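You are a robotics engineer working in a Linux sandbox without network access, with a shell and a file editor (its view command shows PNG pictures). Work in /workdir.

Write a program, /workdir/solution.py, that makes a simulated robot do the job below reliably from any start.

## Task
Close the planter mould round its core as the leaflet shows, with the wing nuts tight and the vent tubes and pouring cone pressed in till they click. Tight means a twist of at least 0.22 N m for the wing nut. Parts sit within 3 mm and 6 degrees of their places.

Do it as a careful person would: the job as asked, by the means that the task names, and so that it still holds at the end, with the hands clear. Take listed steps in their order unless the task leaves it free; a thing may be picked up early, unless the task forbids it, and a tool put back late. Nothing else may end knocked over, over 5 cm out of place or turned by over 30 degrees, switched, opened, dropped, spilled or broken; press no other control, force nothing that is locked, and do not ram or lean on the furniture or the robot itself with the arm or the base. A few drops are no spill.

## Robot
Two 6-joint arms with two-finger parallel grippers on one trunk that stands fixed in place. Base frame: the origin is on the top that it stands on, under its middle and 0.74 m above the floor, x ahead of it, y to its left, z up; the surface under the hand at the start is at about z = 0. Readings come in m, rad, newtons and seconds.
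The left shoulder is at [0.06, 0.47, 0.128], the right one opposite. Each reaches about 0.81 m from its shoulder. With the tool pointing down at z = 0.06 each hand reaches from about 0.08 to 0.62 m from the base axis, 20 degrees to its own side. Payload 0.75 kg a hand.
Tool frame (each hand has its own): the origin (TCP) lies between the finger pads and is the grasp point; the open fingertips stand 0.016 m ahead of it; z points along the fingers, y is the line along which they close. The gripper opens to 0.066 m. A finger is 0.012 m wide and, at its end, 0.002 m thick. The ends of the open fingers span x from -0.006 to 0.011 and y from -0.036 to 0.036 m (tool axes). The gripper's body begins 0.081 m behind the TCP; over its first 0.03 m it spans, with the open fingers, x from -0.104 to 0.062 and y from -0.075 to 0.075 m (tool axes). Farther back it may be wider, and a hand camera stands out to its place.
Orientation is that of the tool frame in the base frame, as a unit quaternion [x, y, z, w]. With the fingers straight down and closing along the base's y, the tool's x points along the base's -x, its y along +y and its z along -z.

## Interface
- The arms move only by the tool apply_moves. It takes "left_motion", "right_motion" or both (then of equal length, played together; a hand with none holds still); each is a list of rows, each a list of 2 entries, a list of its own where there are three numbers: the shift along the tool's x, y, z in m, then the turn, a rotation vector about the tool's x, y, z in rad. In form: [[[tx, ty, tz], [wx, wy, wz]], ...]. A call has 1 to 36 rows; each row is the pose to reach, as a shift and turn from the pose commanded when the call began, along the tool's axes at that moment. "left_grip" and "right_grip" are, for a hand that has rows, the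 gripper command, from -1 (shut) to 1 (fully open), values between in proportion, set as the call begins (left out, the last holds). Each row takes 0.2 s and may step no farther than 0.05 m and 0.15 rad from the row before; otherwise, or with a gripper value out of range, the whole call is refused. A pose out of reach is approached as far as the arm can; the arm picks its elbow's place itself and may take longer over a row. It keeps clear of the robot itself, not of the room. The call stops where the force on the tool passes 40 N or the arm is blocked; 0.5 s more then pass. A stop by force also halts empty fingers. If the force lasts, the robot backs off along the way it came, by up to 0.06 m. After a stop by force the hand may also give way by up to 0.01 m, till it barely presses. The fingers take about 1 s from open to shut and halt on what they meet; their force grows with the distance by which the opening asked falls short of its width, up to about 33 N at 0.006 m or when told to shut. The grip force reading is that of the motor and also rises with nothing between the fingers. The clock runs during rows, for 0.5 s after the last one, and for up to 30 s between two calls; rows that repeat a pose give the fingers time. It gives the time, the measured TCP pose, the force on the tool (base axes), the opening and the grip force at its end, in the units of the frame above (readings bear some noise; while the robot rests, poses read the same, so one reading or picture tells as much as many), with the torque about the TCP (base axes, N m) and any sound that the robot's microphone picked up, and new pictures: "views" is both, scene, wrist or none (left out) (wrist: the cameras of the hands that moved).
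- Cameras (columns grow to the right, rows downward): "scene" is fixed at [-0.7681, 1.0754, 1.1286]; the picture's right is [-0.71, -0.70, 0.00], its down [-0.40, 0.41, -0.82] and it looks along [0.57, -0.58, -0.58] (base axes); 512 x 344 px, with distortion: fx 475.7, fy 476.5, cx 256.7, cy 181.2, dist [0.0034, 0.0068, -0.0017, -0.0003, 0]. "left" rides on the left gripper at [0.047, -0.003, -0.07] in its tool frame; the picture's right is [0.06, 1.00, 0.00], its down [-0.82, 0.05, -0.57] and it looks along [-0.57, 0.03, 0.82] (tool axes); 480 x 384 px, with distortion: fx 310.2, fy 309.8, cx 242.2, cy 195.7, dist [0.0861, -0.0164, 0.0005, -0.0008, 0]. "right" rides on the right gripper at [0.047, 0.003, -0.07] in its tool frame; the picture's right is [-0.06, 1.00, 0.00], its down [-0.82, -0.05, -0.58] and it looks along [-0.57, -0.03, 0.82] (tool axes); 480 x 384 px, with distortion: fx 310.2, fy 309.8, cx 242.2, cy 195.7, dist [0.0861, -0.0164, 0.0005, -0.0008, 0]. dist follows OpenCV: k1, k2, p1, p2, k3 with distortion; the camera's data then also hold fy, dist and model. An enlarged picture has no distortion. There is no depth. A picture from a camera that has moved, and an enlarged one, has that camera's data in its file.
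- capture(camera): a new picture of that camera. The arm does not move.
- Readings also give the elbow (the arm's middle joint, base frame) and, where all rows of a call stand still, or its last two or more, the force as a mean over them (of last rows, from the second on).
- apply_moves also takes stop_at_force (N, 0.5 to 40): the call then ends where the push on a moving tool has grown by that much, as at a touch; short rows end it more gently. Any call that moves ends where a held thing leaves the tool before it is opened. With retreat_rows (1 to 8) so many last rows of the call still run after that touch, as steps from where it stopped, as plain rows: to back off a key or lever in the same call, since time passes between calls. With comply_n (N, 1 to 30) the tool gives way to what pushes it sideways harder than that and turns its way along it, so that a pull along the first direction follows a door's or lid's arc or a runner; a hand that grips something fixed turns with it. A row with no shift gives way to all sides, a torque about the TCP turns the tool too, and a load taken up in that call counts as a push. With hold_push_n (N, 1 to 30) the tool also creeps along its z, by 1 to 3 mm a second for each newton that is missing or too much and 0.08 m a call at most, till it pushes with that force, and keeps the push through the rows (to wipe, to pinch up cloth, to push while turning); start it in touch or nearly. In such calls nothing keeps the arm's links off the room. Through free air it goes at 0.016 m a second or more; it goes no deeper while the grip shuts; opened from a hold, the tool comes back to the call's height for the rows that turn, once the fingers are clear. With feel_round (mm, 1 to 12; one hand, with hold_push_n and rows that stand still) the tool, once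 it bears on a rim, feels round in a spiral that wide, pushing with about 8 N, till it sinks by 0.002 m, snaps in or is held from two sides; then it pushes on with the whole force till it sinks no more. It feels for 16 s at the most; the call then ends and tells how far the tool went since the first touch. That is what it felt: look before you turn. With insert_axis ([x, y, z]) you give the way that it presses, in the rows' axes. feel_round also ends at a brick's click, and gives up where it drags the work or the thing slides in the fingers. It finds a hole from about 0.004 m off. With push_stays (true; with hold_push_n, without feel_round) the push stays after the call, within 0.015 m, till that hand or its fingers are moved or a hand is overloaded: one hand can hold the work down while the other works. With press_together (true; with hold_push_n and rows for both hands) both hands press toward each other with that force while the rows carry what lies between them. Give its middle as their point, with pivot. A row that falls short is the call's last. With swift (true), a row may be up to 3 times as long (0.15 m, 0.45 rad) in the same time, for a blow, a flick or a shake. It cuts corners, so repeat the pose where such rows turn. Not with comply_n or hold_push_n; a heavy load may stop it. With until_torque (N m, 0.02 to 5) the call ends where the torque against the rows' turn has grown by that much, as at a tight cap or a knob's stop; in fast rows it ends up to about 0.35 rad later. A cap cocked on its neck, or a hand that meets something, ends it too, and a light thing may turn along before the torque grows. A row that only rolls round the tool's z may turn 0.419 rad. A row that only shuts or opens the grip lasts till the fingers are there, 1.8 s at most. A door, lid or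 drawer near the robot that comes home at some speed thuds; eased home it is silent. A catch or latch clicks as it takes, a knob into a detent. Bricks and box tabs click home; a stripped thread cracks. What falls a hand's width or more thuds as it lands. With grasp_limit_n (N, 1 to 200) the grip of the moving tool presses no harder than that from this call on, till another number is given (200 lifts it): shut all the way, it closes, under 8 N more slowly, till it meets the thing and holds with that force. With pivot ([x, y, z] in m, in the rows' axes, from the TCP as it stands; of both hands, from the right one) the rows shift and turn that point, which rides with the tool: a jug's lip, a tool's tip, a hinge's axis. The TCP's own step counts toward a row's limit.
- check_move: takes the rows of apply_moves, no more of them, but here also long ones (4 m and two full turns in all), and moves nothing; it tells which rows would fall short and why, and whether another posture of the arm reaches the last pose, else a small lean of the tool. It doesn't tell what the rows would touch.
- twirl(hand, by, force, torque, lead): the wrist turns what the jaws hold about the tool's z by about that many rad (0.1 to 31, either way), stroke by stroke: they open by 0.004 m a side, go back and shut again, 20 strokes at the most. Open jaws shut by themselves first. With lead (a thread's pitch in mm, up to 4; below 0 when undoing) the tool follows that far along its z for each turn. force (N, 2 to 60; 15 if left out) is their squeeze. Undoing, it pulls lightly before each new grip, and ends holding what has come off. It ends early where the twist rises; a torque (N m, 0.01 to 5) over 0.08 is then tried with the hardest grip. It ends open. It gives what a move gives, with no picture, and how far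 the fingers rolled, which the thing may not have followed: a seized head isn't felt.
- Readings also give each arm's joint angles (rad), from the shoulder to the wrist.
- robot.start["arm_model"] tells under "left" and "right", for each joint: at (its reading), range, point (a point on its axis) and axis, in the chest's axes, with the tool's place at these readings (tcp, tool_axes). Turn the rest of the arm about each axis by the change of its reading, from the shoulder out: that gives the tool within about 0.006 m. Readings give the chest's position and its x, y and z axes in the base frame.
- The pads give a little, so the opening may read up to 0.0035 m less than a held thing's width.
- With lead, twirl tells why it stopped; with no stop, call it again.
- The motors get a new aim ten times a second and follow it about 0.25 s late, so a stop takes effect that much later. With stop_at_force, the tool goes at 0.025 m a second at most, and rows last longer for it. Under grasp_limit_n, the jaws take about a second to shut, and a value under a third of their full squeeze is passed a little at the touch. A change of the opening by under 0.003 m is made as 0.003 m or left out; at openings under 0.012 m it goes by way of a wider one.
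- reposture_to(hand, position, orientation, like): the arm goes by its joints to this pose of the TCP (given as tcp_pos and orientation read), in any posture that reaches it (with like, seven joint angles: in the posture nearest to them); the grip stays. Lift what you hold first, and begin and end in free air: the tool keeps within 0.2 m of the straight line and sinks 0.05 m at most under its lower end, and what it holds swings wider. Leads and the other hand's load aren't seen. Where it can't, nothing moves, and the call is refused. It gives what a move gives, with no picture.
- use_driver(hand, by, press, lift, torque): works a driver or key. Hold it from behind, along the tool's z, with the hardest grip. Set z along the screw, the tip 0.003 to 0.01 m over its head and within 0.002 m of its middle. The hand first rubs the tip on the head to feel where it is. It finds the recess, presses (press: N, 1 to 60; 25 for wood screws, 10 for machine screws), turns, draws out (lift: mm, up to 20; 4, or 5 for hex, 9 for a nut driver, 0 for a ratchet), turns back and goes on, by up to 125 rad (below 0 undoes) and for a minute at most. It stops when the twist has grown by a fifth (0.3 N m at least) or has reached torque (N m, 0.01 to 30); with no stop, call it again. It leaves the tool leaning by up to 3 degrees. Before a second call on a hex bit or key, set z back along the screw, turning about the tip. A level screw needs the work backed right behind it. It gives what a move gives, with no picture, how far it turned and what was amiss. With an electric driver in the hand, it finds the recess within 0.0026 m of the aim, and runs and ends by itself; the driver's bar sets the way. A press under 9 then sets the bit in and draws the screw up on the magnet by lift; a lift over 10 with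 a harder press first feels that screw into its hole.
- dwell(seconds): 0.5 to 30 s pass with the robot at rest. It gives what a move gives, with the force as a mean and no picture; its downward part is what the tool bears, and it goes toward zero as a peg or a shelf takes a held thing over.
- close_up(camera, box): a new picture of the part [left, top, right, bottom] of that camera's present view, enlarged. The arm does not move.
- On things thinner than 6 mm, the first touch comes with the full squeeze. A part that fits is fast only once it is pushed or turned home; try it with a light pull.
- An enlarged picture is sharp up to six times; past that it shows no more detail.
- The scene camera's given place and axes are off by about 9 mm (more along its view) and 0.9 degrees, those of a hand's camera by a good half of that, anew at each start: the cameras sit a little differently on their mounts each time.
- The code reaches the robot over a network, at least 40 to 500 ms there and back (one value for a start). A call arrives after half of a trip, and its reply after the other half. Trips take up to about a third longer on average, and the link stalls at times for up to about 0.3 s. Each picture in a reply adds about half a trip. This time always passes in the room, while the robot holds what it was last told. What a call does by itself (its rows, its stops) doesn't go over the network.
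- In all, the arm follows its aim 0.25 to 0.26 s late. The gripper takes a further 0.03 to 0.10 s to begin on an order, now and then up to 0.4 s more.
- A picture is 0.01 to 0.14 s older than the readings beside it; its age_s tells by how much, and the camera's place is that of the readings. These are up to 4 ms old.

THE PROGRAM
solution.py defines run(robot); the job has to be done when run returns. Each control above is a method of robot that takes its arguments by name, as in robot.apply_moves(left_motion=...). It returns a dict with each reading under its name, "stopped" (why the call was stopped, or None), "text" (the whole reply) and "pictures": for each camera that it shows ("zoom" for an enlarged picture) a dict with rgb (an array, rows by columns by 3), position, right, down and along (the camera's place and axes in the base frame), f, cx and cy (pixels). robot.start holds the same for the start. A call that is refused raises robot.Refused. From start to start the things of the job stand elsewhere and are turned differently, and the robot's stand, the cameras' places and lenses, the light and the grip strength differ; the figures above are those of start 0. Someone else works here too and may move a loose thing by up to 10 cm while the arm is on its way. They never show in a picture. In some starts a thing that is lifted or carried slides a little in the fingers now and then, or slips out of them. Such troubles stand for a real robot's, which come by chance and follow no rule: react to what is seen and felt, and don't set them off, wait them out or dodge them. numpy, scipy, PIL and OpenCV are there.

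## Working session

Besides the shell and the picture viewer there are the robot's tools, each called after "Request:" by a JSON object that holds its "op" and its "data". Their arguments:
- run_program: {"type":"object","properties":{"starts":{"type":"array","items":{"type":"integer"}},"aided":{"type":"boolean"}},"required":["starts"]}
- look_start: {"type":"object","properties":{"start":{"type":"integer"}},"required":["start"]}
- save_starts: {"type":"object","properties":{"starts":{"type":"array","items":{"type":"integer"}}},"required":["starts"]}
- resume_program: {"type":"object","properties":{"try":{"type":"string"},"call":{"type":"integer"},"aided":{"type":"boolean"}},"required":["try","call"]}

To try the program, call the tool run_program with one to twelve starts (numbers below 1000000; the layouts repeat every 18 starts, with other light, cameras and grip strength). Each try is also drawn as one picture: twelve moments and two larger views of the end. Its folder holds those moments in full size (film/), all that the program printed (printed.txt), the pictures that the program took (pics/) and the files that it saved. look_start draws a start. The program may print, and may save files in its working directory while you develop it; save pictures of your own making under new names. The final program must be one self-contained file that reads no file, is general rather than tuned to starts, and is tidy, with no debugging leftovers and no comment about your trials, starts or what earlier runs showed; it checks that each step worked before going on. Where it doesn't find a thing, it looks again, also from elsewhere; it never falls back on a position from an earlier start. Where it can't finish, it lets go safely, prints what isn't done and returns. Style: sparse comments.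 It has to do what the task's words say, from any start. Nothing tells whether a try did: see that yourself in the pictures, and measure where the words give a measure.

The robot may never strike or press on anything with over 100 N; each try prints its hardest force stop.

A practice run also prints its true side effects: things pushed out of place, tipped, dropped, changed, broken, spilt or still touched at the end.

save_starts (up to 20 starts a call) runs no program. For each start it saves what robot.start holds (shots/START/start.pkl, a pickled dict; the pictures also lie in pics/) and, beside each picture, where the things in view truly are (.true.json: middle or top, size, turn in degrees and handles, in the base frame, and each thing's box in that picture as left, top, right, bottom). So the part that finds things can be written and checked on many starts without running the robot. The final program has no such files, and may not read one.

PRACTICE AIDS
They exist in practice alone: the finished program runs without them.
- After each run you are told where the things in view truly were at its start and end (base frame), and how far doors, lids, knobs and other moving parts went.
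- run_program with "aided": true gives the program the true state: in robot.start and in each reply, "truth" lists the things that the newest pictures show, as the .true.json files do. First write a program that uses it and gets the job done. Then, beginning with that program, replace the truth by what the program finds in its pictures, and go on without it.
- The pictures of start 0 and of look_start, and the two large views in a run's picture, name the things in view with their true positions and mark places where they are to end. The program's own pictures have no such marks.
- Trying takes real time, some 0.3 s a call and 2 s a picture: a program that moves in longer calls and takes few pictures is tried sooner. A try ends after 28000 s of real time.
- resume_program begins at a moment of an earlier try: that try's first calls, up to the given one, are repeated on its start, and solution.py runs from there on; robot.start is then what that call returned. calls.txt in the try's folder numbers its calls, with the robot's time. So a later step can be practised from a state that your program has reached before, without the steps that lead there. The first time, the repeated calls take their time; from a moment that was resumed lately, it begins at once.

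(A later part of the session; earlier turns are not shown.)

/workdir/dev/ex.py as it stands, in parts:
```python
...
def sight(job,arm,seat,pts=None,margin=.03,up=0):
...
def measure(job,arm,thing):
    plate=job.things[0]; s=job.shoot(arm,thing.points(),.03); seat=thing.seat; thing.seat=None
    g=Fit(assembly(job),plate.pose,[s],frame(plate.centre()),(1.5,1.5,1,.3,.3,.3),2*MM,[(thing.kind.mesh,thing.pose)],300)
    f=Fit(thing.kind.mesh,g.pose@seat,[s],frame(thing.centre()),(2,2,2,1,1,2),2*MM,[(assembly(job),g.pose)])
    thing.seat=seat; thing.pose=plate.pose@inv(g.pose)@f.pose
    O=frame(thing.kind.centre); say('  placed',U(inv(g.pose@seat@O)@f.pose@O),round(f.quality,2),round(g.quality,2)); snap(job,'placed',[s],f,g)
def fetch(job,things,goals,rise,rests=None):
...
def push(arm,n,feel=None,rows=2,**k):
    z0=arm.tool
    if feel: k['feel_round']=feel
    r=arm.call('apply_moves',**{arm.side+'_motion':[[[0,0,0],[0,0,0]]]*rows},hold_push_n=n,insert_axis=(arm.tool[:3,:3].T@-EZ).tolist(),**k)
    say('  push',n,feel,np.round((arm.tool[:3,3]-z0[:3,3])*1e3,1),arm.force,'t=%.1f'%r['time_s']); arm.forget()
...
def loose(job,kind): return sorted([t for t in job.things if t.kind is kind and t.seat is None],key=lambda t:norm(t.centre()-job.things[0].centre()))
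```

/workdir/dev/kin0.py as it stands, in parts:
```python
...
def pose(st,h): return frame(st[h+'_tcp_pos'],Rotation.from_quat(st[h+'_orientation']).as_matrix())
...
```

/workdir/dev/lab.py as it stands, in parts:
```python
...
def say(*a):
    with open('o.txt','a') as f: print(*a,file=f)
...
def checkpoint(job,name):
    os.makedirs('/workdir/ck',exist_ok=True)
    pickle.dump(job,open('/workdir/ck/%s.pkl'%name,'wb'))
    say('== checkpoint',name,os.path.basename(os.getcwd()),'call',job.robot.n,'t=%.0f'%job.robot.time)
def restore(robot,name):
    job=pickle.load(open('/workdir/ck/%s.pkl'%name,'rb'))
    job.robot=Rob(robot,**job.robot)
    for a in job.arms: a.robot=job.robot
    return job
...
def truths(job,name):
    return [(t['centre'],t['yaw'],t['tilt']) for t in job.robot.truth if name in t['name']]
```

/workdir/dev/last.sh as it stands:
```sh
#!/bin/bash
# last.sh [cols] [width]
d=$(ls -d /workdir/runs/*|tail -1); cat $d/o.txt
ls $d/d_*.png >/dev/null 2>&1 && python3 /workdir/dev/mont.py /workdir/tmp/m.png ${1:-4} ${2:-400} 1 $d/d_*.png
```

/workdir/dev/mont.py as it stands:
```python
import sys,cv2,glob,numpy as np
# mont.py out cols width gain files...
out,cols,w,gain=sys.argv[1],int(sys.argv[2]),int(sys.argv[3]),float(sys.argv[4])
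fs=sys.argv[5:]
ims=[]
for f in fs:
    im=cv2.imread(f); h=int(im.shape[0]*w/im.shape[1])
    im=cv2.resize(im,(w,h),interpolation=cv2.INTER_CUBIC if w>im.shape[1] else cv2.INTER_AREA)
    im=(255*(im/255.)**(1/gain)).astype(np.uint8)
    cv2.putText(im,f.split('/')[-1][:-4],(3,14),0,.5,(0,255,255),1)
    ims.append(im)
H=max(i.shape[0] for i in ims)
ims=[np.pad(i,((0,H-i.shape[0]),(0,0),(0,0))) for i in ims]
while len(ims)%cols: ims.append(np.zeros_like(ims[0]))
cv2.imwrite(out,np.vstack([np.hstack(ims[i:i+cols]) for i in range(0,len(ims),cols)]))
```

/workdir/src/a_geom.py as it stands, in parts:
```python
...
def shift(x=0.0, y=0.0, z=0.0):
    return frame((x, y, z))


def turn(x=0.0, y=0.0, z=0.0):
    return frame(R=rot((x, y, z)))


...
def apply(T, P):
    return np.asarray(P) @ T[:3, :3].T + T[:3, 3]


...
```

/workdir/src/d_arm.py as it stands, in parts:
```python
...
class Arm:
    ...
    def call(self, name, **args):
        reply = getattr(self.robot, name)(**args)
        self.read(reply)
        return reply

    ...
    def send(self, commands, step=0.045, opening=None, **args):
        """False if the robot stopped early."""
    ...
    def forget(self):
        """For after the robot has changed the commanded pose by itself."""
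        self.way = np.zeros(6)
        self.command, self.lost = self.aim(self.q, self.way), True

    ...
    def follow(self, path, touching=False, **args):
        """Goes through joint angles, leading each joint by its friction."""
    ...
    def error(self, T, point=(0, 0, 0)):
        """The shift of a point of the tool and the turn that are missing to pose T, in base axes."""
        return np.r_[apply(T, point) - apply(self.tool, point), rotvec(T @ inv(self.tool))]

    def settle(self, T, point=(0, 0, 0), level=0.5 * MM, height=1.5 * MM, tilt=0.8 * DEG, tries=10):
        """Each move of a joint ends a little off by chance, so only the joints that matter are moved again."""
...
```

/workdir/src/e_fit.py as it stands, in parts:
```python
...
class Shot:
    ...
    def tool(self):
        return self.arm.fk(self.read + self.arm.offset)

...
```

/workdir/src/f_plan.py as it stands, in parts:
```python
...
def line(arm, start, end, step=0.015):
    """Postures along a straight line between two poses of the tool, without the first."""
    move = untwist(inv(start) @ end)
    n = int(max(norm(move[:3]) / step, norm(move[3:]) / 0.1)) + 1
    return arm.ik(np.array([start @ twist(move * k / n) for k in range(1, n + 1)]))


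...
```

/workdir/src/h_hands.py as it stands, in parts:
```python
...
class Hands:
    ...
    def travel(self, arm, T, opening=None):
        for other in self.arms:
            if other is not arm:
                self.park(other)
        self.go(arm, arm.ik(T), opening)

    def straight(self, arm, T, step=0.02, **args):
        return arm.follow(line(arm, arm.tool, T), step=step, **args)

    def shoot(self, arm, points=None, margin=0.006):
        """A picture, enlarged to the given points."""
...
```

```bash
cd /workdir; cat >> dev/ex.py <<'E'

def renew(job):
    for a in job.arms: a.sag=np.zeros(6); a.forget()
def mm(v): return np.round(np.array(v)*1e3,1)
def line_up(job,arm,top,point,level=.7*MM,pts=None,tries=3,tilt=.6*DEG):
    for k in range(tries):
        M=sight(job,arm,top,pts); T=M@top@inv(arm.hold); P=apply(arm.hold,point); e=arm.error(T,P)
        if k and norm(e[:2])<1.3*level and abs(e[2])<.003: break
        if norm(e[:3])>.004: job.straight(arm,T,step=.01); say('  near',mm(arm.error(T,P)))
        n=job.robot.n; ok=arm.settle(T,P,level,2*MM,tilt,5); say('  settle',ok,job.robot.n-n,mm(arm.error(T,P)))
    return M
def down(job,arm,M,a,b,point,step=.005,**k):
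    A,B=M@a@inv(arm.hold),M@b@inv(arm.hold)
    arm.follow(line(arm,A,B),step=step,touching=True,**k); e=arm.error(B,apply(arm.hold,point)); say('  down',mm(e),arm.force); return e
def let_go(job,arm,thing,grip,seat,up=.05):
    arm.send([arm.command]*2,opening=grip.opening); arm.held=None; thing.pose=job.things[0].pose@seat; thing.seat=seat
    job.straight(arm,shift(z=up)@arm.tool if arm.tool[2,2]<-.9 else arm.tool@shift(z=-up))
    measure(job,arm,thing); thing.pose=job.things[0].pose@seat
    say(truths(job,thing.kind.name))
def quarter(job,seats,between):
    plate=job.things[0]; P=(.065,0,0)
    thing,arm,grip,goal=fetch(job,loose(job,QUARTER),[plate.pose@s for s in seats],.12)
    seat=inv(plate.pose)@goal
    job.travel(arm,plate.pose@seat@shift(x=.002,z=.104)@inv(arm.hold))
    for k in range(3):
        M=line_up(job,arm,seat@shift(x=.002,z=.095),P,1*MM,tries=2)
        if down(job,arm,M,seat@shift(x=.002,z=.095),seat@shift(x=.002,z=.075),P)[2]>-.006: break
    down(job,arm,M,seat@shift(x=.002,z=.075),seat@shift(x=.001,z=.02),P,.015)
    for k in range(3):
        M=line_up(job,arm,seat@shift(x=.0005,z=.017),P,1*MM,tries=2)
        if down(job,arm,M,seat@shift(z=.017),seat@shift(z=-.003),P)[2]>-.005: break
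    let_go(job,arm,thing,grip,seat)
E
cat > solution.py <<'E'
import sys; sys.path.insert(0,'/workdir/dev')
from ex import *
@guarded
def run(robot,box):
    job=restore(robot,'q2_14'); box.append(job); renew(job)
    for t in job.things:
        if t.seat is not None: t.pose=job.things[0].pose@t.seat
    S=lambda *A:[turn(z=a*DEG)@shift(z=.018) for a in A]
    quarter(job,S(45),1); quarter(job,S(225),1)
    checkpoint(job,'q4_14')
    plate=job.things[0]
    seats=[turn(z=a*DEG)@shift(x=.0823,z=.018) for a in (0,90,180,270)]
    thing,arm,grip,goal=fetch(job,loose(job,CLIP),[plate.pose@s for s in seats],.11)
    seat=inv(plate.pose)@goal; P=(0,0,0)
    job.travel(arm,plate.pose@seat@shift(z=.104)@inv(arm.hold))
    M=line_up(job,arm,seat@shift(z=.093),P,.5*MM)
    checkpoint(job,'c1_14')
    down(job,arm,M,seat@shift(z=.093),seat@shift(z=.08),P)
    sight(job,arm,seat@shift(z=.085))
    push(arm,10,3)
    sight(job,arm,seat)
    push(arm,20)
    sight(job,arm,seat); say(truths(job,'clip'))
E
sed -n '/def pick/,/def set_down/p' src/h_hands.py
```

```text
    def pick(self, thing, arm, grip, lift=0.03):
        self.travel(arm, thing.pose @ grip.pose @ BACK, grip.opening)
        fit = self.refit(thing, [self.shoot(arm, thing.points(), 0.015)], 5 * MM)
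        thing.pose = fit.pose
        T = thing.pose @ grip.pose
        arm.follow(np.r_[line(arm, arm.tool, T @ shift(z=-0.035)), line(arm, T @ shift(z=-0.035), T)], step=0.015)
        self.note("at", U(inv(T) @ arm.tool))
        arm.settle(T, grip.point, 1.5 * MM, 2 * MM, 1.5 * DEG, 3)
        self.note("at", U(inv(T) @ arm.tool))
        arm.hold = inv(grip.pose @ twist(untwist(inv(T) @ arm.tool) * [1, 0, 1, 0, 1, 0]))
        arm.send([arm.command] * 2, opening=0)
        self.note("gap", arm.gap, arm.squeeze)
        arm.held = thing
        self.straight(arm, shift(z=lift) @ arm.tool)

    def set_down(self, arm, grip, pose):
```

Request:
{"op": "resume_program", "data": {"try": "023_start14", "call": 116, "aided": true}}

```text
start 14: the program ran to its end; ended at 322 s after 90 calls; force stops 0; side effects: pm clip3 is still touched; picture: runs/026_start14/film.png
truly, at the start (base frame, m): mould plate middle [0.31, 0.008, 0.063], turned -90.0 degrees; mould core middle [0.5, 0.069, 0.035], turned 166.0 degrees; mould quarter middle [0.344, 0.511, 0.045], turned 125.0 degrees; flange clip middle [0.247, 0.384, 0.047], turned 90.0 degrees; mould quarter middle [0.335, 0.284, 0.045], turned 125.0 degrees; flange clip middle [0.299, 0.384, 0.047], turned 90.0 degrees; mould quarter middle [0.445, 0.174, 0.045], turned -114.0 degrees; flange clip middle [0.351, 0.384, 0.047], turned 90.0 degrees; mould quarter middle [0.525, 0.322, 0.045], turned 26.0 degrees; flange clip middle [0.403, 0.384, 0.047], turned 90.0 degrees; mould lid middle [0.265, -0.198, 0.015], turned -94.0 degrees; wing nut middle [0.22, -0.31, 0.009], turned 176.0 degrees; vent tube middle [0.438, 0.05, 0.007], turned 73.0 degrees; wing nut middle [0.419, -0.5,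 0.009], turned 51.0 degrees; vent tube middle [0.319, -0.477, 0.007], turned 73.0 degrees; wing nut middle [0.263, -0.47, 0.009], turned -113.0 degrees
truly, at the end (base frame, m): mould plate middle [0.31, 0.008, 0.063], turned -90.0 degrees; mould core middle [0.31, 0.008, 0.058], turned 174.0 degrees; mould quarter middle [0.267, 0.05, 0.063], turned 135.0 degrees; flange clip middle [0.247, 0.384, 0.047], turned 90.0 degrees; mould quarter middle [0.353, 0.05, 0.063], turned 46.0 degrees; flange clip middle [0.299, 0.384, 0.047], turned 90.0 degrees; mould quarter middle [0.267, -0.035, 0.063], turned -134.0 degrees; flange clip middle [0.351, 0.384, 0.047], turned 90.0 degrees; mould quarter middle [0.353, -0.035, 0.063], turned -45.0 degrees; flange clip middle [0.31, 0.089, 0.06], turned 90.0 degrees; mould lid middle [0.265, -0.198, 0.015], turned -94.0 degrees; vent tube middle [0.438, 0.05, 0.007], turned 73.0 degrees; wing nut middle [0.419, -0.5, 0.009], turned 51.0 degrees; vent tube middle [0.319, -0.477, 0.007], turned 73.0 degrees; wing nut middle [0.263, -0.47, 0.009], turned -113.0 degrees; vent tube middle [0.49, -0.059, 0.007], turned 48.0 degrees
```

```bash
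cd /workdir; dev/last.sh 5 380
```

```text
  direct [np.float64(8.4), np.float64(9.1)] 0.2s
  relay (np.float64(1.4704118734314926), 'left', array([220.97, -50.  ,   0.  ,   0.  ,   0.  , 180.  ])) 0.3s
  refit quarter q=0.77 n=172 [ 0.98  3.43  1.04 -0.42  0.29  0.62]
  at [ 0.15  0.11 -0.01  0.04  0.1  -0.44]
  at [ 0.15  0.11 -0.01  0.04  0.1  -0.44]
  gap 0.0054 25.3
  held [-0.11 -1.02 -0.99 -0.27  0.53 -0.64] 0.75 178.6
  down [ 1.3  0.4  0.6 10.4 -2.9  2.3]
  direct [np.float64(1.7), np.float64(9.1)] 0.1s
quarter right grip [ 55. -20.  88.] [ 0.07  0.25 -0.97] 0.3 goal [ 0. -0. 18.  0. -0. 45.]
  refit quarter q=0.81 n=162 [-3.38  3.29 -0.16 -0.15 -0.1  -1.01]
  at [-0.99  1.92 -0.52 -0.26 -0.1  -0.06]
  at [ 0.8  -0.35  0.17  0.37  0.38  0.01]
  gap 0.0062 25.0
  held [-1.81  0.61 -0.05 -0.56  0.35 -0.32] 0.77 163.29999999999998
  plate [ 0.42 -0.1  -0.5  -0.09  0.06  0.05] 0.71 230 part vs seat [ 3.4  -3.01  8.98 -0.01 -0.78 -0.19]
  near [ 0.5  0.2  3.8  3.  -3.3  5.5]
  settle True 1 [ 0.7  0.4  0.7 -5.2 -3.2  2.6]
  held [-0.55  0.08  0.32 -0.08  0.34  0.21] 0.73 166.0
  plate [ 0.51 -0.02  0.31 -0.08  0.07  0.08] 0.71 232 part vs seat [ 0.96 -0.79 -1.48  0.46  0.33 -0.32]
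  down [  0.9   0.6   1.1   6.5  -3.7 -10. ] [-0.2  1.7  2.6]
  down [-0.6  0.6  2.4  3.4 -3.9 -1.8] [0.3 1.1 3.2]
  held [-0.22 -0.02  0.23 -0.07  0.09  0.11] 0.74 163.29999999999998
  plate [ 0.13 -0.43 -0.59 -0.26  0.02 -0.18] 0.62 247 part vs seat [ 3.02  0.43  1.12  0.02 -0.1   0.21]
  settle True 1 [ 0.7  0.2  1.5 -3.9 -7.1 -2.3]
  held [-0.25  0.05  0.14 -0.14  0.19  0.22] 0.75 166.0
  plate [ 0.4  -0.42 -0.67 -0.19  0.01 -0.18] 0.62 245 part vs seat [ 0.82 -0.55 -1.97 -0.    0.46 -0.21]
  down [ 0.9 -0.7 -3.  -3.4  1.9  4.3] [0.  1.9 8.7]
  placed [ 0.04  0.15  0.33  0.2   0.68 -0.1 ] 0.76 0.71
[([0.344, 0.511, 0.045], 125.0, 0), ([0.353, 0.051, 0.063], 46.0, 0), ([0.267, -0.035, 0.063], -135.0, 0), ([0.353, -0.035, 0.063], -45.0, 0)]
  direct [np.float64(0.6)] 0.1s
quarter left grip [ 55. -20.  88.] [ 0.07  0.25 -0.97] 0.3 goal [   0.   -0.   18.    0.    0. -135.]
  refit quarter q=0.83 n=149 [-0.2   1.56  0.29 -0.27  0.11 -0.07]
  at [ 1.93 -0.76  1.67 -0.03  0.16 -0.04]
  at [ 0.6  -1.16  1.23 -0.51 -0.02  0.35]
  gap 0.0057 24.8
  held [-0.61  1.12  0.78  0.05  0.62 -1.49] 0.77 147.2
  plate [-0.15 -0.75  0.18 -0.12  0.07  0.08] 0.66 219 part vs seat [ 2.95  4.26  9.46  0.92 -0.57  1.01]
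  near [ -1.2   0.   -0.8  -0.3   3.8 -10. ]
  settle True 1 [-0.2 -0.1 -1.2  3.3  3.  -0.1]
  held [-0.47  0.08  0.35 -0.12  0.29  0.19] 0.77 144.39999999999998
  plate [-0.13 -0.42  0.84 -0.13  0.08  0.04] 0.66 224 part vs seat [ 0.64 -0.38  0.3   0.26  0.08 -0.34]
  down [-1.9 -1.5 -2.2 -1.6  4.7 -2.4] [  7.9 -11.3   2. ]
  down [-1.6 -1.6  1.8 -3.3  2.9 -4.9] [ 1.5 -1.   3.5]
  held [-0.38  0.03  0.27  0.02  0.2   0.19] 0.79 142.59999999999997
  plate [-0.08  0.4   0.43 -0.07 -0.07  0.15] 0.65 184 part vs seat [ 1.18 -2.08  1.31 -0.08 -0.24 -0.03]
  settle True 2 [ 0.8 -0.2  0.4  0.7 -7.8 -0. ]
  held [-0.25  0.04  0.22 -0.02  0.15  0.12] 0.8 139.2
  plate [ 0.09  0.28  0.48 -0.13 -0.1   0.05] 0.65 188 part vs seat [ 0.99 -0.1  -0.74  0.39 -0.32 -0.05]
  down [-1.2  0.4 -1.6  5.1  2.9  2.2] [ 1.4 -2.3  6.7]
  placed [ 0.09 -0.07 -0.92  0.48  0.42  0.17] 0.81 0.68
[([0.267, 0.051, 0.063], 136.0, 0), ([0.353, 0.051, 0.063], 45.0, 0), ([0.267, -0.035, 0.063], -134.0, 0), ([0.353, -0.035, 0.063], -45.0, 0)]
== checkpoint q4_14 026_start14 call 175 t=275
  direct [np.float64(1.0), np.float64(1.0), np.float64(1.2), np.float64(1.0)] 0.3s
clip left grip [ 8.  0. 82.] [-0.5   0.   -0.87] 0.5 goal [-82.3  -0.   18.    0.   -0.  180. ]
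  refit clip q=0.66 n=220 [ 0.94  1.61  0.17  0.11 -0.1  -0.14]
  at [ 0.19 -0.95 -0.87  0.26  0.05 -0.15]
  at [ 0.19 -0.95 -0.87  0.26  0.05 -0.15]
  gap 0.0205 24.6
  held [ 0.38  0.08 -0.66 -0.09  0.39  0.07] 0.72 192.0
  plate [-0.65 -0.35  0.87 -0.08 -0.21  0.28] 0.7 244 part vs seat [-0.79  1.58  7.79 -0.13  0.11 -0.89]
  near [ 2.1  0.7  0.4  1.7 -2.8  3.5]
  settle False 5 [ 0.5 -0.3  0.   0.3  5.2 -4.6]
  held [ 0.1   0.03 -0.29  0.04 -0.2  -0.1 ] 0.78 188.0
  plate [-0.17 -0.39  0.85 -0.05 -0.22  0.26] 0.7 251 part vs seat [ 1.91  0.45  0.13 -0.23 -0.19  0.46]
  settle False 5 [ 0.4 -1.8  0.  -3.3  8.4 -2.2]
  held [ 0.03 -0.02 -0.   -0.02  0.07  0.02] 0.78 187.0
  plate [-0.18 -0.79  0.85 -0.01 -0.24  0.2 ] 0.7 247 part vs seat [ 2.38  0.49 -0.02 -0.43 -0.15  0.15]
  settle False 5 [-0.1  0.  -1.1  4.9  8.8 -4.5]
== checkpoint c1_14 026_start14 call 200 t=306
  down [0.8 0.8 0.2 0.2 0.6 1.1] [ 1.  -1.   4.7]
  held [-0.    0.05  0.04 -0.03  0.11 -0.21] 0.78 174.0
  plate [-0.19 -0.37  0.51  0.03 -0.23  0.31] 0.71 248 part vs seat [-0.44  1.42 -5.18  0.16  0.1  -0.13]
  push 10 3 [  1.2  -0.5 -80.5] [ 0.1 -0.4  4.6] t=320.8
  held [-0.2  -0.01  0.22 -0.18 -0.31 -0.19] 0.72 125.0
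  plate [-0.22 -0.2   0.4   0.04 -0.38  0.18] 0.71 156 part vs seat [-0.05  1.12 -0.66  0.5  -0.3   0.3 ]
  push 20 None [ 0.7 -0.7 -0.4] [-1.7  5.9 18.2] t=321.9
  held [ 0.22 -0.08 -0.01  0.03 -0.2  -0.26] 0.67 121.0
  plate [-0.28 -0.07  0.91 -0.06 -0.08  0.04] 0.7 168 part vs seat [-2.25  0.22 -1.65  0.17  0.83  0.64]
[([0.247, 0.384, 0.047], 90.0, 0), ([0.299, 0.384, 0.047], 90.0, 0), ([0.351, 0.384, 0.047], 90.0, 0), ([0.31, 0.089, 0.06], 90.0, 0)]
calls 206 sim 322 wall 117 in calls 113 cpu 5
```

View /workdir/tmp/m.png

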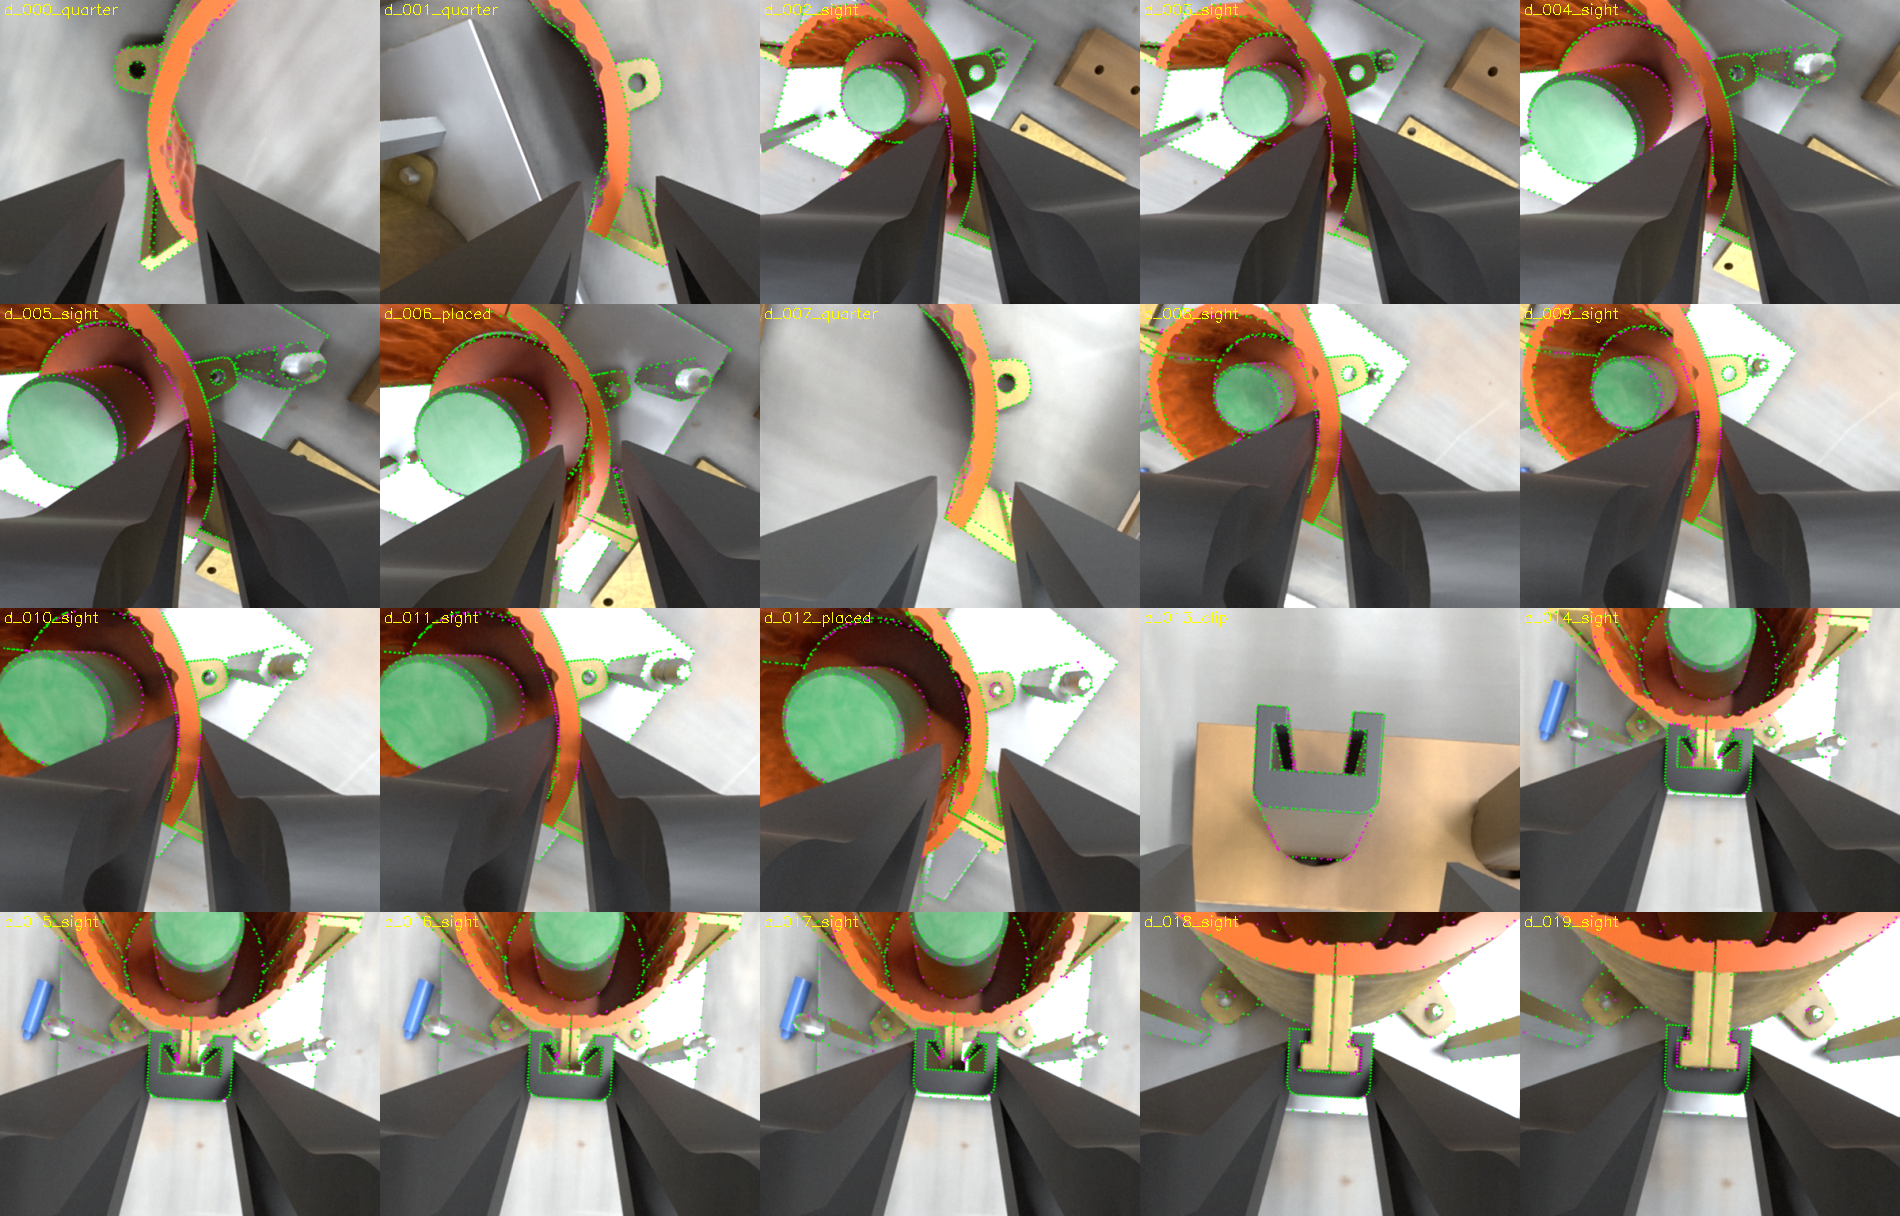

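```bash
cd /workdir; cat >> dev/ex.py <<'E'

def slide(job,arm,thing,grip,seat,entry,point,level,deep=.012,hover=True):
    plate=job.things[0]; up=lambda z:seat@shift(z=z)
    if hover: job.travel(arm,plate.pose@up(entry+.014)@inv(arm.hold))
    for k in range(3):
        M=line_up(job,arm,up(entry+.004),point,level,tries=2)
        if down(job,arm,M,up(entry+.004),up(entry-deep),point)[2]>-.005: break
    down(job,arm,M,up(entry-deep),up(-.003),point,.012)
    let_go(job,arm,thing,grip,seat)
E
cat > solution.py <<'E'
import sys; sys.path.insert(0,'/workdir/dev')
from ex import *
@guarded
def run(robot,box):
    job=restore(robot,'c1_14'); box.append(job)
    plate=job.things[0]; arm=job.arms[0]; thing=arm.held
    seats=[turn(z=a*DEG)@shift(x=.0823,z=.018) for a in (0,90,180,270)]
    slide(job,arm,thing,CLIP.grips[0],seats.pop(2),.0893,(0,0,0),.7*MM,hover=False)
    while seats:
        thing,arm,grip,goal=fetch(job,loose(job,CLIP),[plate.pose@s for s in seats],.11)
        seat=seats.pop(np.argmin([norm((plate.pose@s-goal)) for s in seats]))
        slide(job,arm,thing,grip,seat,.0893,(0,0,0),.7*MM)
    checkpoint(job,'c4_14')
    thing,arm,grip,goal=fetch(job,loose(job,LID),[plate.pose@turn(z=a*DEG)@shift(z=.1081) for a in (0,90,180,270)],.04)
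    slide(job,arm,thing,grip,inv(plate.pose)@goal,.0183,(0,0,0),1*MM)
    checkpoint(job,'lid_14')
E
```

```text
(no output)
```

Request:
{"op": "resume_program", "data": {"try": "026_start14", "call": 200, "aided": true}}

```text
start 14: the program ran to its end; ended at 416 s after 67 calls; force stops 1, the hardest at 40 N; side effects: none; picture: runs/027_start14/film.png
truly, at the start (base frame, m): mould plate middle [0.31, 0.008, 0.063], turned -90.0 degrees; mould core middle [0.5, 0.069, 0.035], turned 166.0 degrees; mould quarter middle [0.344, 0.511, 0.045], turned 125.0 degrees; flange clip middle [0.247, 0.384, 0.047], turned 90.0 degrees; mould quarter middle [0.335, 0.284, 0.045], turned 125.0 degrees; flange clip middle [0.299, 0.384, 0.047], turned 90.0 degrees; mould quarter middle [0.445, 0.174, 0.045], turned -114.0 degrees; flange clip middle [0.351, 0.384, 0.047], turned 90.0 degrees; mould quarter middle [0.525, 0.322, 0.045], turned 26.0 degrees; flange clip middle [0.403, 0.384, 0.047], turned 90.0 degrees; mould lid middle [0.265, -0.198, 0.015], turned -94.0 degrees; wing nut middle [0.22, -0.31, 0.009], turned 176.0 degrees; vent tube middle [0.438, 0.05, 0.007], turned 73.0 degrees; wing nut middle [0.419, -0.5, 0.009], turned 51.0 degrees; vent tube middle [0.319, -0.477, 0.007], turned 73.0 degrees; wing nut middle [0.263, -0.47, 0.009], turned -113.0 degrees
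truly, at the end (base frame, m): mould plate middle [0.31, 0.008, 0.063], turned -90.0 degrees; mould core middle [0.31, 0.008, 0.058], turned 174.0 degrees; mould quarter middle [0.268, 0.051, 0.063], turned 135.0 degrees; flange clip middle [0.247, 0.384, 0.047], turned 90.0 degrees; mould quarter middle [0.354, 0.051, 0.063], turned 45.0 degrees; flange clip middle [0.309, -0.075, 0.105], turned -89.0 degrees; mould quarter middle [0.267, -0.035, 0.063], turned -134.0 degrees; flange clip middle [0.227, 0.008, 0.06], turned 180.0 degrees; mould quarter middle [0.353, -0.035, 0.063], turned -45.0 degrees; flange clip middle [0.311, 0.09, 0.06], turned 90.0 degrees; mould lid middle [0.265, -0.198, 0.015], turned -94.0 degrees; vent tube middle [0.438, 0.05, 0.007], turned 73.0 degrees; wing nut middle [0.419, -0.5, 0.009], turned 51.0 degrees; vent tube middle [0.319, -0.477, 0.007], turned 73.0 degrees; wing nut middle [0.263, -0.47, 0.009], turned -113.0 degrees; vent tube middle [0.49, -0.059, 0.007], turned 48.0 degrees
```

```bash
cd /workdir; dev/last.sh 6 320 | grep -v held
```

```text
  plate [-0.33 -0.47  1.33 -0.04 -0.22  0.24] 0.71 247 part vs seat [ 1.08  0.67  0.46 -0.5   0.07  0.28]
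  settle True 0 [ 0.3 -0.1 -0.2  1.7  8.7 -4.5]
  plate [-0.28 -0.48  1.23 -0.05 -0.27  0.25] 0.71 246 part vs seat [ 1.14  0.6   0.56 -0.55  0.01  0.34]
  down [-0.1 -0.   0.2  4.7  0.1 -5.6] [ 0.7 -1.7  5.1]
  down [-2.   0.5 -1.6  1.1  1.1  0.1] [ 0.9 -1.1  7. ]
  placed [-0.37 -0.77  0.21 -0.28  0.02  0.15] 0.73 0.71
[([0.247, 0.384, 0.047], 90.0, 0), ([0.299, 0.384, 0.047], 90.0, 0), ([0.351, 0.384, 0.047], 90.0, 0), ([0.311, 0.09, 0.06], 90.0, 0)]
  direct [np.float64(1.3), np.float64(1.3), np.float64(1.6)] 0.2s
clip left grip [ 2.  0. 85.] [ 0.  0. -1.] 0 goal [ -0.  -82.3  18.    0.    0.  -90. ]
  refit clip q=0.73 n=220 [ 0.2   1.69 -0.12 -0.24 -0.01 -0.3 ]
  at [-0.3  -0.29 -0.53 -0.06  0.12  0.05]
  at [-0.3  -0.29 -0.53 -0.06  0.12  0.05]
  gap 0.0205 24.8
  plate [ 1.32 -0.45  0.27  0.29  0.01  0.02] 0.7 134 part vs seat [-0.42 -1.96 11.51 -0.51 -0.15  0.31]
  near [-2.2 -1.1  0.1  1.1  4.9 -5.9]
  settle True 1 [-0.   0.5  0.1  7.1 -3.   2.1]
  plate [ 1.27 -0.18  0.63  0.31 -0.    0.02] 0.72 118 part vs seat [ 0.95  0.14  0.02  0.29 -0.22 -0.53]
  down [-0.6  0.2 -0.8 -0.8  3.7 -5.4] [  4.6 -12.    3.7]
  down [-0.3 -0.2 -1.7 -5.   0.3  0.1] [ 1.1 -6.  12.4]
  placed [ 0.26 -0.09 -0.94  0.03 -0.26 -0.05] 0.64 0.67
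[([0.247, 0.384, 0.047], 90.0, 0), ([0.299, 0.384, 0.047], 90.0, 0), ([0.228, 0.008, 0.06], -180.0, 0), ([0.311, 0.09, 0.06], 90.0, 0)]
  direct [99, 99] 0.2s
  relay (np.float64(0.977133365106911), 'left', array([160.04, -50.  ,   0.  ,   0.  ,   0.  , 180.  ])) 0.3s
  refit clip q=0.71 n=220 [ 0.16  1.28 -0.19 -0.33 -0.07 -0.15]
  at [ 0.05 -0.41 -0.37 -0.03 -0.15  0.02]
  at [ 0.05 -0.41 -0.37 -0.03 -0.15  0.02]
  gap 0.0208 25.1
  down [ 0.6  0.8 -1.8  4.6  1.   0.1]
  direct [np.float64(1.1), 99] 0.1s
clip right grip [-2.  0. 85.] [-0.  0. -1.] 0 goal [82.3 -0.  18.   0.   0.  -0. ]
  refit clip q=0.83 n=220 [-0.55  1.22 -0.36  0.06  0.34 -0.1 ]
  at [1.53 0.37 0.71 0.08 0.1  0.22]
  at [ 0.53 -0.16  0.74  0.08 -0.13  0.11]
  gap 0.0205 25.2
  plate [-0.5   0.24 -0.3  -0.04  0.21 -0.11] 0.77 250 part vs seat [-0.07  0.12 12.89  0.06  0.33 -0.11]
  near [-1.2  0.9  0.5  1.3  3.   0.1]
  settle True 1 [-0.1  0.5  1.7 -1.7 -2.6  0.4]
  plate [-0.15 -0.01 -0.12  0.    0.13 -0.11] 0.76 251 part vs seat [ 1.37 -0.14 -2.18 -0.11  0.04 -0.16]
  down [ -1.2   0.5  -8.3 -13.5   7.6   0.9] [ 4.5  7.2 11.5]
  plate [-0.46  0.31 -0.15  0.07  0.1  -0.1 ] 0.75 253 part vs seat [ 1.59  1.1  -7.99  0.58  0.78 -0.17]
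  near [-1.7  0.4  1.  -2.1  1.5  2.1]
  settle True 3 [-0.2 -0.5  0.7 -0.7 -5.6  1.8]
  plate [-0.26  0.21 -0.11  0.01  0.12 -0.09] 0.76 252 part vs seat [ 0.42 -0.19 -0.55 -0.3  -0.05 -0.27]
  down [ -1.    1.1  -8.3 -11.3   6.    7. ] [4.6 8.7 8.4]
  plate [-0.51  0.11 -0.    0.03  0.16 -0.11] 0.77 249 part vs seat [ 1.93  1.08 -7.88  0.51  0.53 -0.36]
  near [-1.4  1.6  1.1  5.2 -1.   4.6]
  settle True 1 [ 0.6  0.1 -0.6  0.9 -8.   0.1]
  plate [-0.55  0.11 -0.03 -0.04  0.21 -0.09] 0.76 252 part vs seat [ 0.84 -0.86  0.79 -0.3  -0.05 -0.04]
  down [-0.3  1.3 -5.9 -6.5  3.8  0.1] [5.9 9.5 7.1]
   [264 apply_moves] stopped in row 12 (right hand): the force on the tool passed its limit at 40 N (the readings are from after the stop); the commanded pose is now the measured one stops so far: 1, the hardest at 40 N | stopped in row 12 (right hand): the force on the tool passed its limit at 40 N (the readings are from after the stop); the commanded pose is now the measured one
  down [ -1.7  -5.4 -44.7 -52.6  31.7  -9.2] [-3.2 -5.8 -6.9]
   [265 apply_moves]  stops so far: 1, the hardest at 40 N
   [266 apply_moves]  stops so far: 1, the hardest at 40 N
  placed [ 0.47 -0.77  1.43 -0.18 -0.05 -1.6 ] 0.24 0.55
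[([0.247, 0.384, 0.047], 90.0, 0), ([0.309, -0.075, 0.105], -89.0, 2), ([0.227, 0.008, 0.06], 180.0, 0), ([0.311, 0.09, 0.06], 90.0, 0)]
  direct [99] 0.1s
  relay None 0.1s
Traceback (most recent call last):
  File "/workdir/dev/lab.py", line 70, in run
    try: f(robot,box)
         ~^^^^^^^^^^^
  File "solution.py", line 10, in run
    thing,arm,grip,goal=fetch(job,loose(job,CLIP),[plate.pose@s for s in seats],.11)
                        ~~~~~^^^^^^^^^^^^^^^^^^^^^^^^^^^^^^^^^^^^^^^^^^^^^^^^^^^^^^^
  File "/workdir/dev/ex.py", line 35, in fetch
    _,arm,grip,goal=d
    ^^^^^^^^^^^^^^^
TypeError: cannot unpack non-iterable NoneType object

calls 267 sim 416 wall 106 in calls 103 cpu 4
```

View /workdir/tmp/m.png

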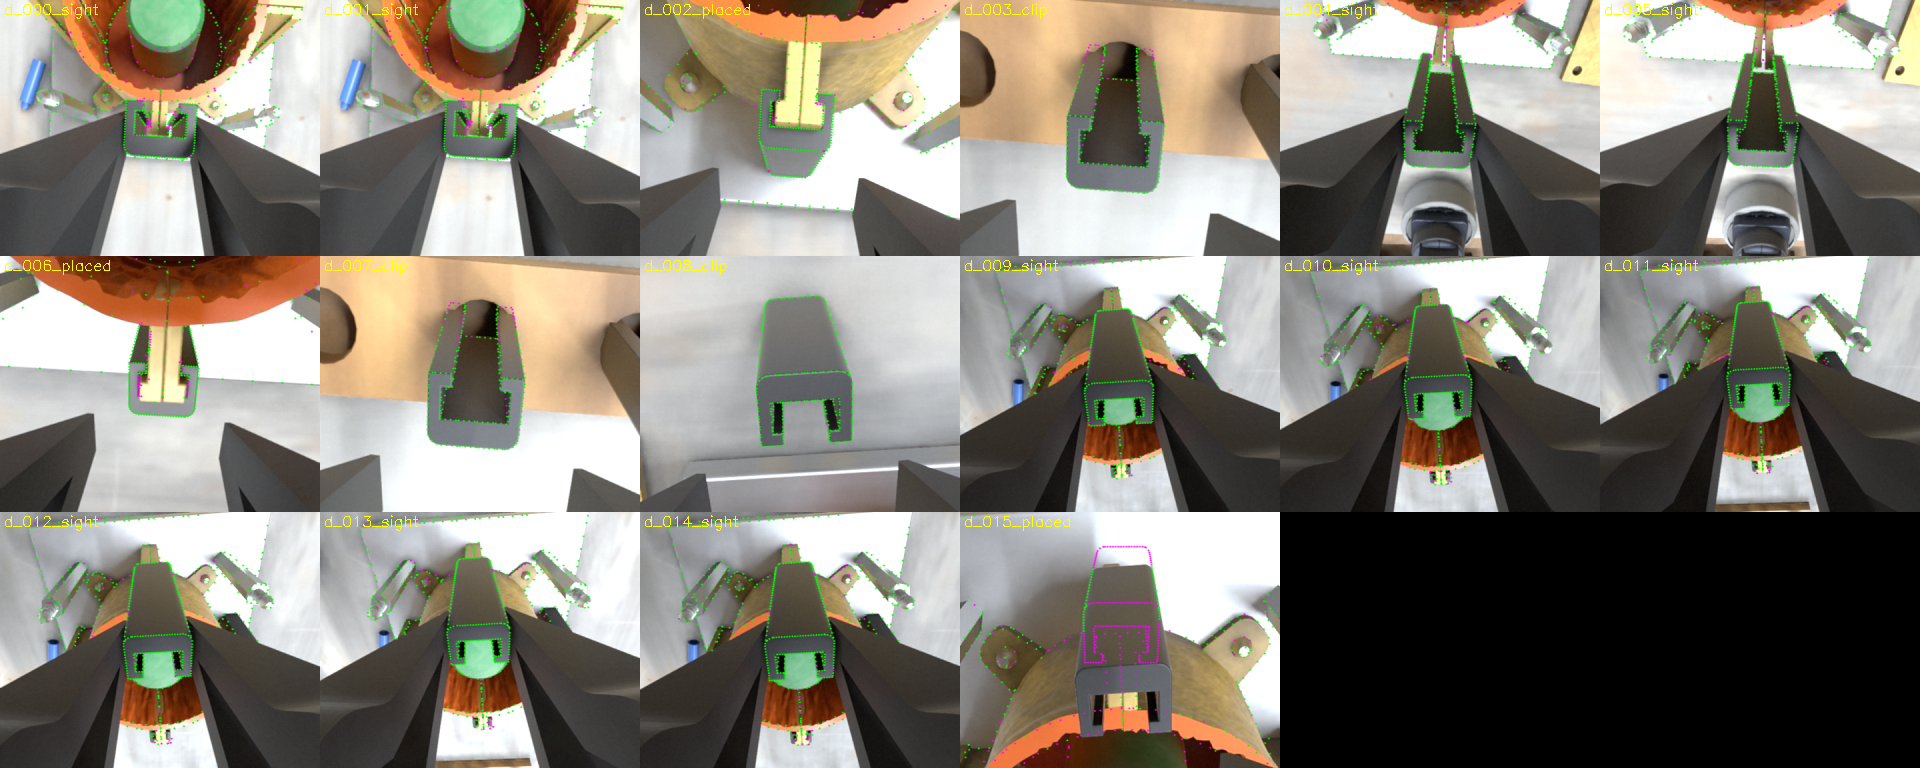

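```bash
cd /workdir; cat > solution.py <<'E'
import sys; sys.path.insert(0,'/workdir/dev')
from ex import *
@guarded
def run(robot,box):
    job=restore(robot,'c1_14'); box.append(job)
    plate=job.things[0]; arm=job.arms[0]; thing=arm.held; P=(0,0,0)
    seats=[turn(z=a*DEG)@shift(x=.0823,z=.018) for a in (0,90,180,270)]
    seat=seats.pop(2); up=lambda z:seat@shift(z=z)
    M=sight(job,arm,up(.093))
    down(job,arm,M,up(.093),up(.06),P)
    let_go(job,arm,thing,CLIP.grips[0],seat)
    arm.call('dwell',seconds=2); job.shoot(arm); say(truths(job,'clip'))
    for k in range(2):
        thing,arm,grip,goal=fetch(job,loose(job,CLIP),[plate.pose@s for s in seats],.11)
        seat=seats.pop(np.argmin([norm((plate.pose@s-goal)) for s in seats]))
        job.travel(arm,plate.pose@up(.103)@inv(arm.hold))
        M=line_up(job,arm,up(.093),P,.7*MM,tries=2)
        checkpoint(job,'c%d_14'%(k+2))
        push(arm,10,4)
        sight(job,arm,seat)
        let_go(job,arm,thing,grip,seat)
    checkpoint(job,'c3in_14')
E
```

```text
(no output)
```

Request:
{"op": "resume_program", "data": {"try": "026_start14", "call": 200, "aided": true}}

```text
start 14: the program ran to its end; ended at 435 s after 68 calls; force stops 0; side effects: none; picture: runs/028_start14/film.png
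truly, at the start (base frame, m): mould plate middle [0.31, 0.008, 0.063], turned -90.0 degrees; mould core middle [0.5, 0.069, 0.035], turned 166.0 degrees; mould quarter middle [0.344, 0.511, 0.045], turned 125.0 degrees; flange clip middle [0.247, 0.384, 0.047], turned 90.0 degrees; mould quarter middle [0.335, 0.284, 0.045], turned 125.0 degrees; flange clip middle [0.299, 0.384, 0.047], turned 90.0 degrees; mould quarter middle [0.445, 0.174, 0.045], turned -114.0 degrees; flange clip middle [0.351, 0.384, 0.047], turned 90.0 degrees; mould quarter middle [0.525, 0.322, 0.045], turned 26.0 degrees; flange clip middle [0.403, 0.384, 0.047], turned 90.0 degrees; mould lid middle [0.265, -0.198, 0.015], turned -94.0 degrees; wing nut middle [0.22, -0.31, 0.009], turned 176.0 degrees; vent tube middle [0.438, 0.05, 0.007], turned 73.0 degrees; wing nut middle [0.419, -0.5, 0.009], turned 51.0 degrees; vent tube middle [0.319, -0.477, 0.007], turned 73.0 degrees; wing nut middle [0.263, -0.47, 0.009], turned -113.0 degrees
truly, at the end (base frame, m): mould plate middle [0.31, 0.008, 0.063], turned -90.0 degrees; mould core middle [0.31, 0.008, 0.058], turned 174.0 degrees; mould quarter middle [0.267, 0.051, 0.063], turned 135.0 degrees; flange clip middle [0.247, 0.384, 0.047], turned 90.0 degrees; mould quarter middle [0.353, 0.051, 0.063], turned 46.0 degrees; flange clip middle [0.31, -0.075, 0.06], turned -89.0 degrees; mould quarter middle [0.267, -0.035, 0.063], turned -135.0 degrees; flange clip middle [0.228, 0.007, 0.06], turned -177.0 degrees; mould quarter middle [0.353, -0.035, 0.063], turned -44.0 degrees; flange clip middle [0.31, 0.091, 0.06], turned 89.0 degrees; mould lid middle [0.265, -0.198, 0.015], turned -94.0 degrees; vent tube middle [0.438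, 0.05, 0.007], turned 73.0 degrees; wing nut middle [0.419, -0.5, 0.009], turned 51.0 degrees; vent tube middle [0.319, -0.477, 0.007], turned 73.0 degrees; wing nut middle [0.263, -0.47, 0.009], turned -113.0 degrees; vent tube middle [0.49, -0.059, 0.007], turned 48.0 degrees
```

```bash
cd /workdir; dev/last.sh 6 320 | grep -v "held \["
```

```text
  plate [-0.24 -0.51  1.12 -0.08 -0.21  0.22] 0.7 248 part vs seat [ 0.88  0.74  1.01 -0.52  0.31  0.36]
  down [-0.7  0.6 -0.2  2.2 -1.4 -7.1] [ 1.1 -1.5  5.2]
  placed [ 0.03 -0.1  -0.03 -0.11 -0.   -0.85] 0.69 0.67
[([0.247, 0.384, 0.047], 90.0, 0), ([0.299, 0.384, 0.047], 90.0, 0), ([0.351, 0.384, 0.047], 90.0, 0), ([0.31, 0.091, 0.06], 89.0, 0)]
[([0.247, 0.384, 0.047], 90.0, 0), ([0.299, 0.384, 0.047], 90.0, 0), ([0.351, 0.384, 0.047], 90.0, 0), ([0.31, 0.091, 0.06], 89.0, 0)]
  direct [np.float64(1.3), np.float64(1.3), np.float64(1.6)] 0.2s
clip left grip [ 2.  0. 85.] [ 0.  0. -1.] 0 goal [ -0.  -82.3  18.    0.    0.  -90. ]
  refit clip q=0.78 n=220 [ 0.48  1.45 -0.19 -0.31 -0.06 -0.37]
  at [-0.81 -1.29 -0.07 -0.11 -0.44  0.06]
  at [-0.1   0.45  0.9  -0.02  0.12 -0.11]
  gap 0.0208 25.2
  plate [ 1.62 -0.27  0.22  0.31  0.    0.02] 0.73 127 part vs seat [ 0.61 -3.74 10.22 -0.55 -0.18  0.14]
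  near [-1.9 -1.4 -0.2  0.8  4.4 -3.4]
  settle False 5 [ 0.7  0.7  0.3  0.8 -7.5  2.8]
  plate [ 1.37 -0.45  0.57  0.28 -0.03  0.07] 0.71 124 part vs seat [ 1.8   0.46 -0.53  0.07 -0.43 -0.26]
  settle False 5 [ 0.9 -1.3 -0.3 -0.5 -3.8 -2.2]
== checkpoint c2_14 028_start14 call 229 t=345
  push 10 4 [  1.4  -0.  -71.2] [ 0.4 -2.1  1.9] t=358.0
  plate [ 0.95 -0.49  0.62  0.23 -0.01  0.07] 0.68 63 part vs seat [ 0.6   0.1  22.25  0.91 -0.15 -0.17]
  placed [ 0.45  0.37 -0.76 -0.03 -0.2   2.88] 0.65 0.61
[([0.247, 0.384, 0.047], 90.0, 0), ([0.299, 0.384, 0.047], 90.0, 0), ([0.228, 0.007, 0.06], -176.0, 0), ([0.31, 0.091, 0.06], 89.0, 0)]
  direct [99, 99] 0.1s
  relay (np.float64(0.977133365106911), 'left', array([160.04, -50.  ,   0.  ,   0.  ,   0.  , 180.  ])) 0.3s
  refit clip q=0.78 n=220 [ 0.36  1.33 -0.16 -0.31 -0.   -0.29]
  at [ 0.05 -2.26 -1.45  0.28 -0.04  0.29]
  at [-0.48  0.32  0.44 -0.61  0.03 -0.2 ]
  gap 0.0205 25.2
  down [-0.3  0.8  1.2  3.1 -2.5  1.5]
  direct [np.float64(1.1), 99] 0.1s
clip right grip [-2.  0. 85.] [-0.  0. -1.] 0 goal [82.3 -0.  18.   0.   0.  -0. ]
  refit clip q=0.84 n=220 [ 0.33  1.24 -0.37  0.03  0.3   0.07]
  at [-2.53 -1.3   0.8  -0.21 -0.11  0.18]
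  at [ 0.15  0.93 -0.72 -0.23  0.81 -0.31]
  gap 0.0208 25.3
  plate [-0.1   0.15 -0.67  0.05  0.18 -0.09] 0.75 246 part vs seat [ 3.65  2.76 11.11  1.18 -0.9  -0.78]
  near [-0.  -0.2  0.4 -1.9 -0.3  6.4]
  settle True 0 [-0.  -0.2  0.4 -1.9 -0.3  6.4]
  plate [-0.49 -0.01 -0.21  0.02  0.22 -0.02] 0.76 252 part vs seat [ 0.92 -0.18 -1.17  0.19  0.1  -0.55]
== checkpoint c3_14 028_start14 call 263 t=419
  push 10 4 [  0.   -1.3 -68.8] [-2.2  0.6  3.2] t=431.5
  plate [-0.42 -0.19 -0.48  0.05  0.08 -0.07] 0.72 234 part vs seat [ 0.29  0.96 23.71  0.46  1.66 -0.73]
  placed [ 0.09 -0.05 -0.45  0.26 -0.56  0.95] 0.73 0.74
[([0.247, 0.384, 0.047], 90.0, 0), ([0.31, -0.075, 0.06], -89.0, 0), ([0.228, 0.007, 0.06], -177.0, 0), ([0.31, 0.091, 0.06], 89.0, 0)]
== checkpoint c3in_14 028_start14 call 268 t=435
calls 268 sim 435 wall 113 in calls 111 cpu 4
```

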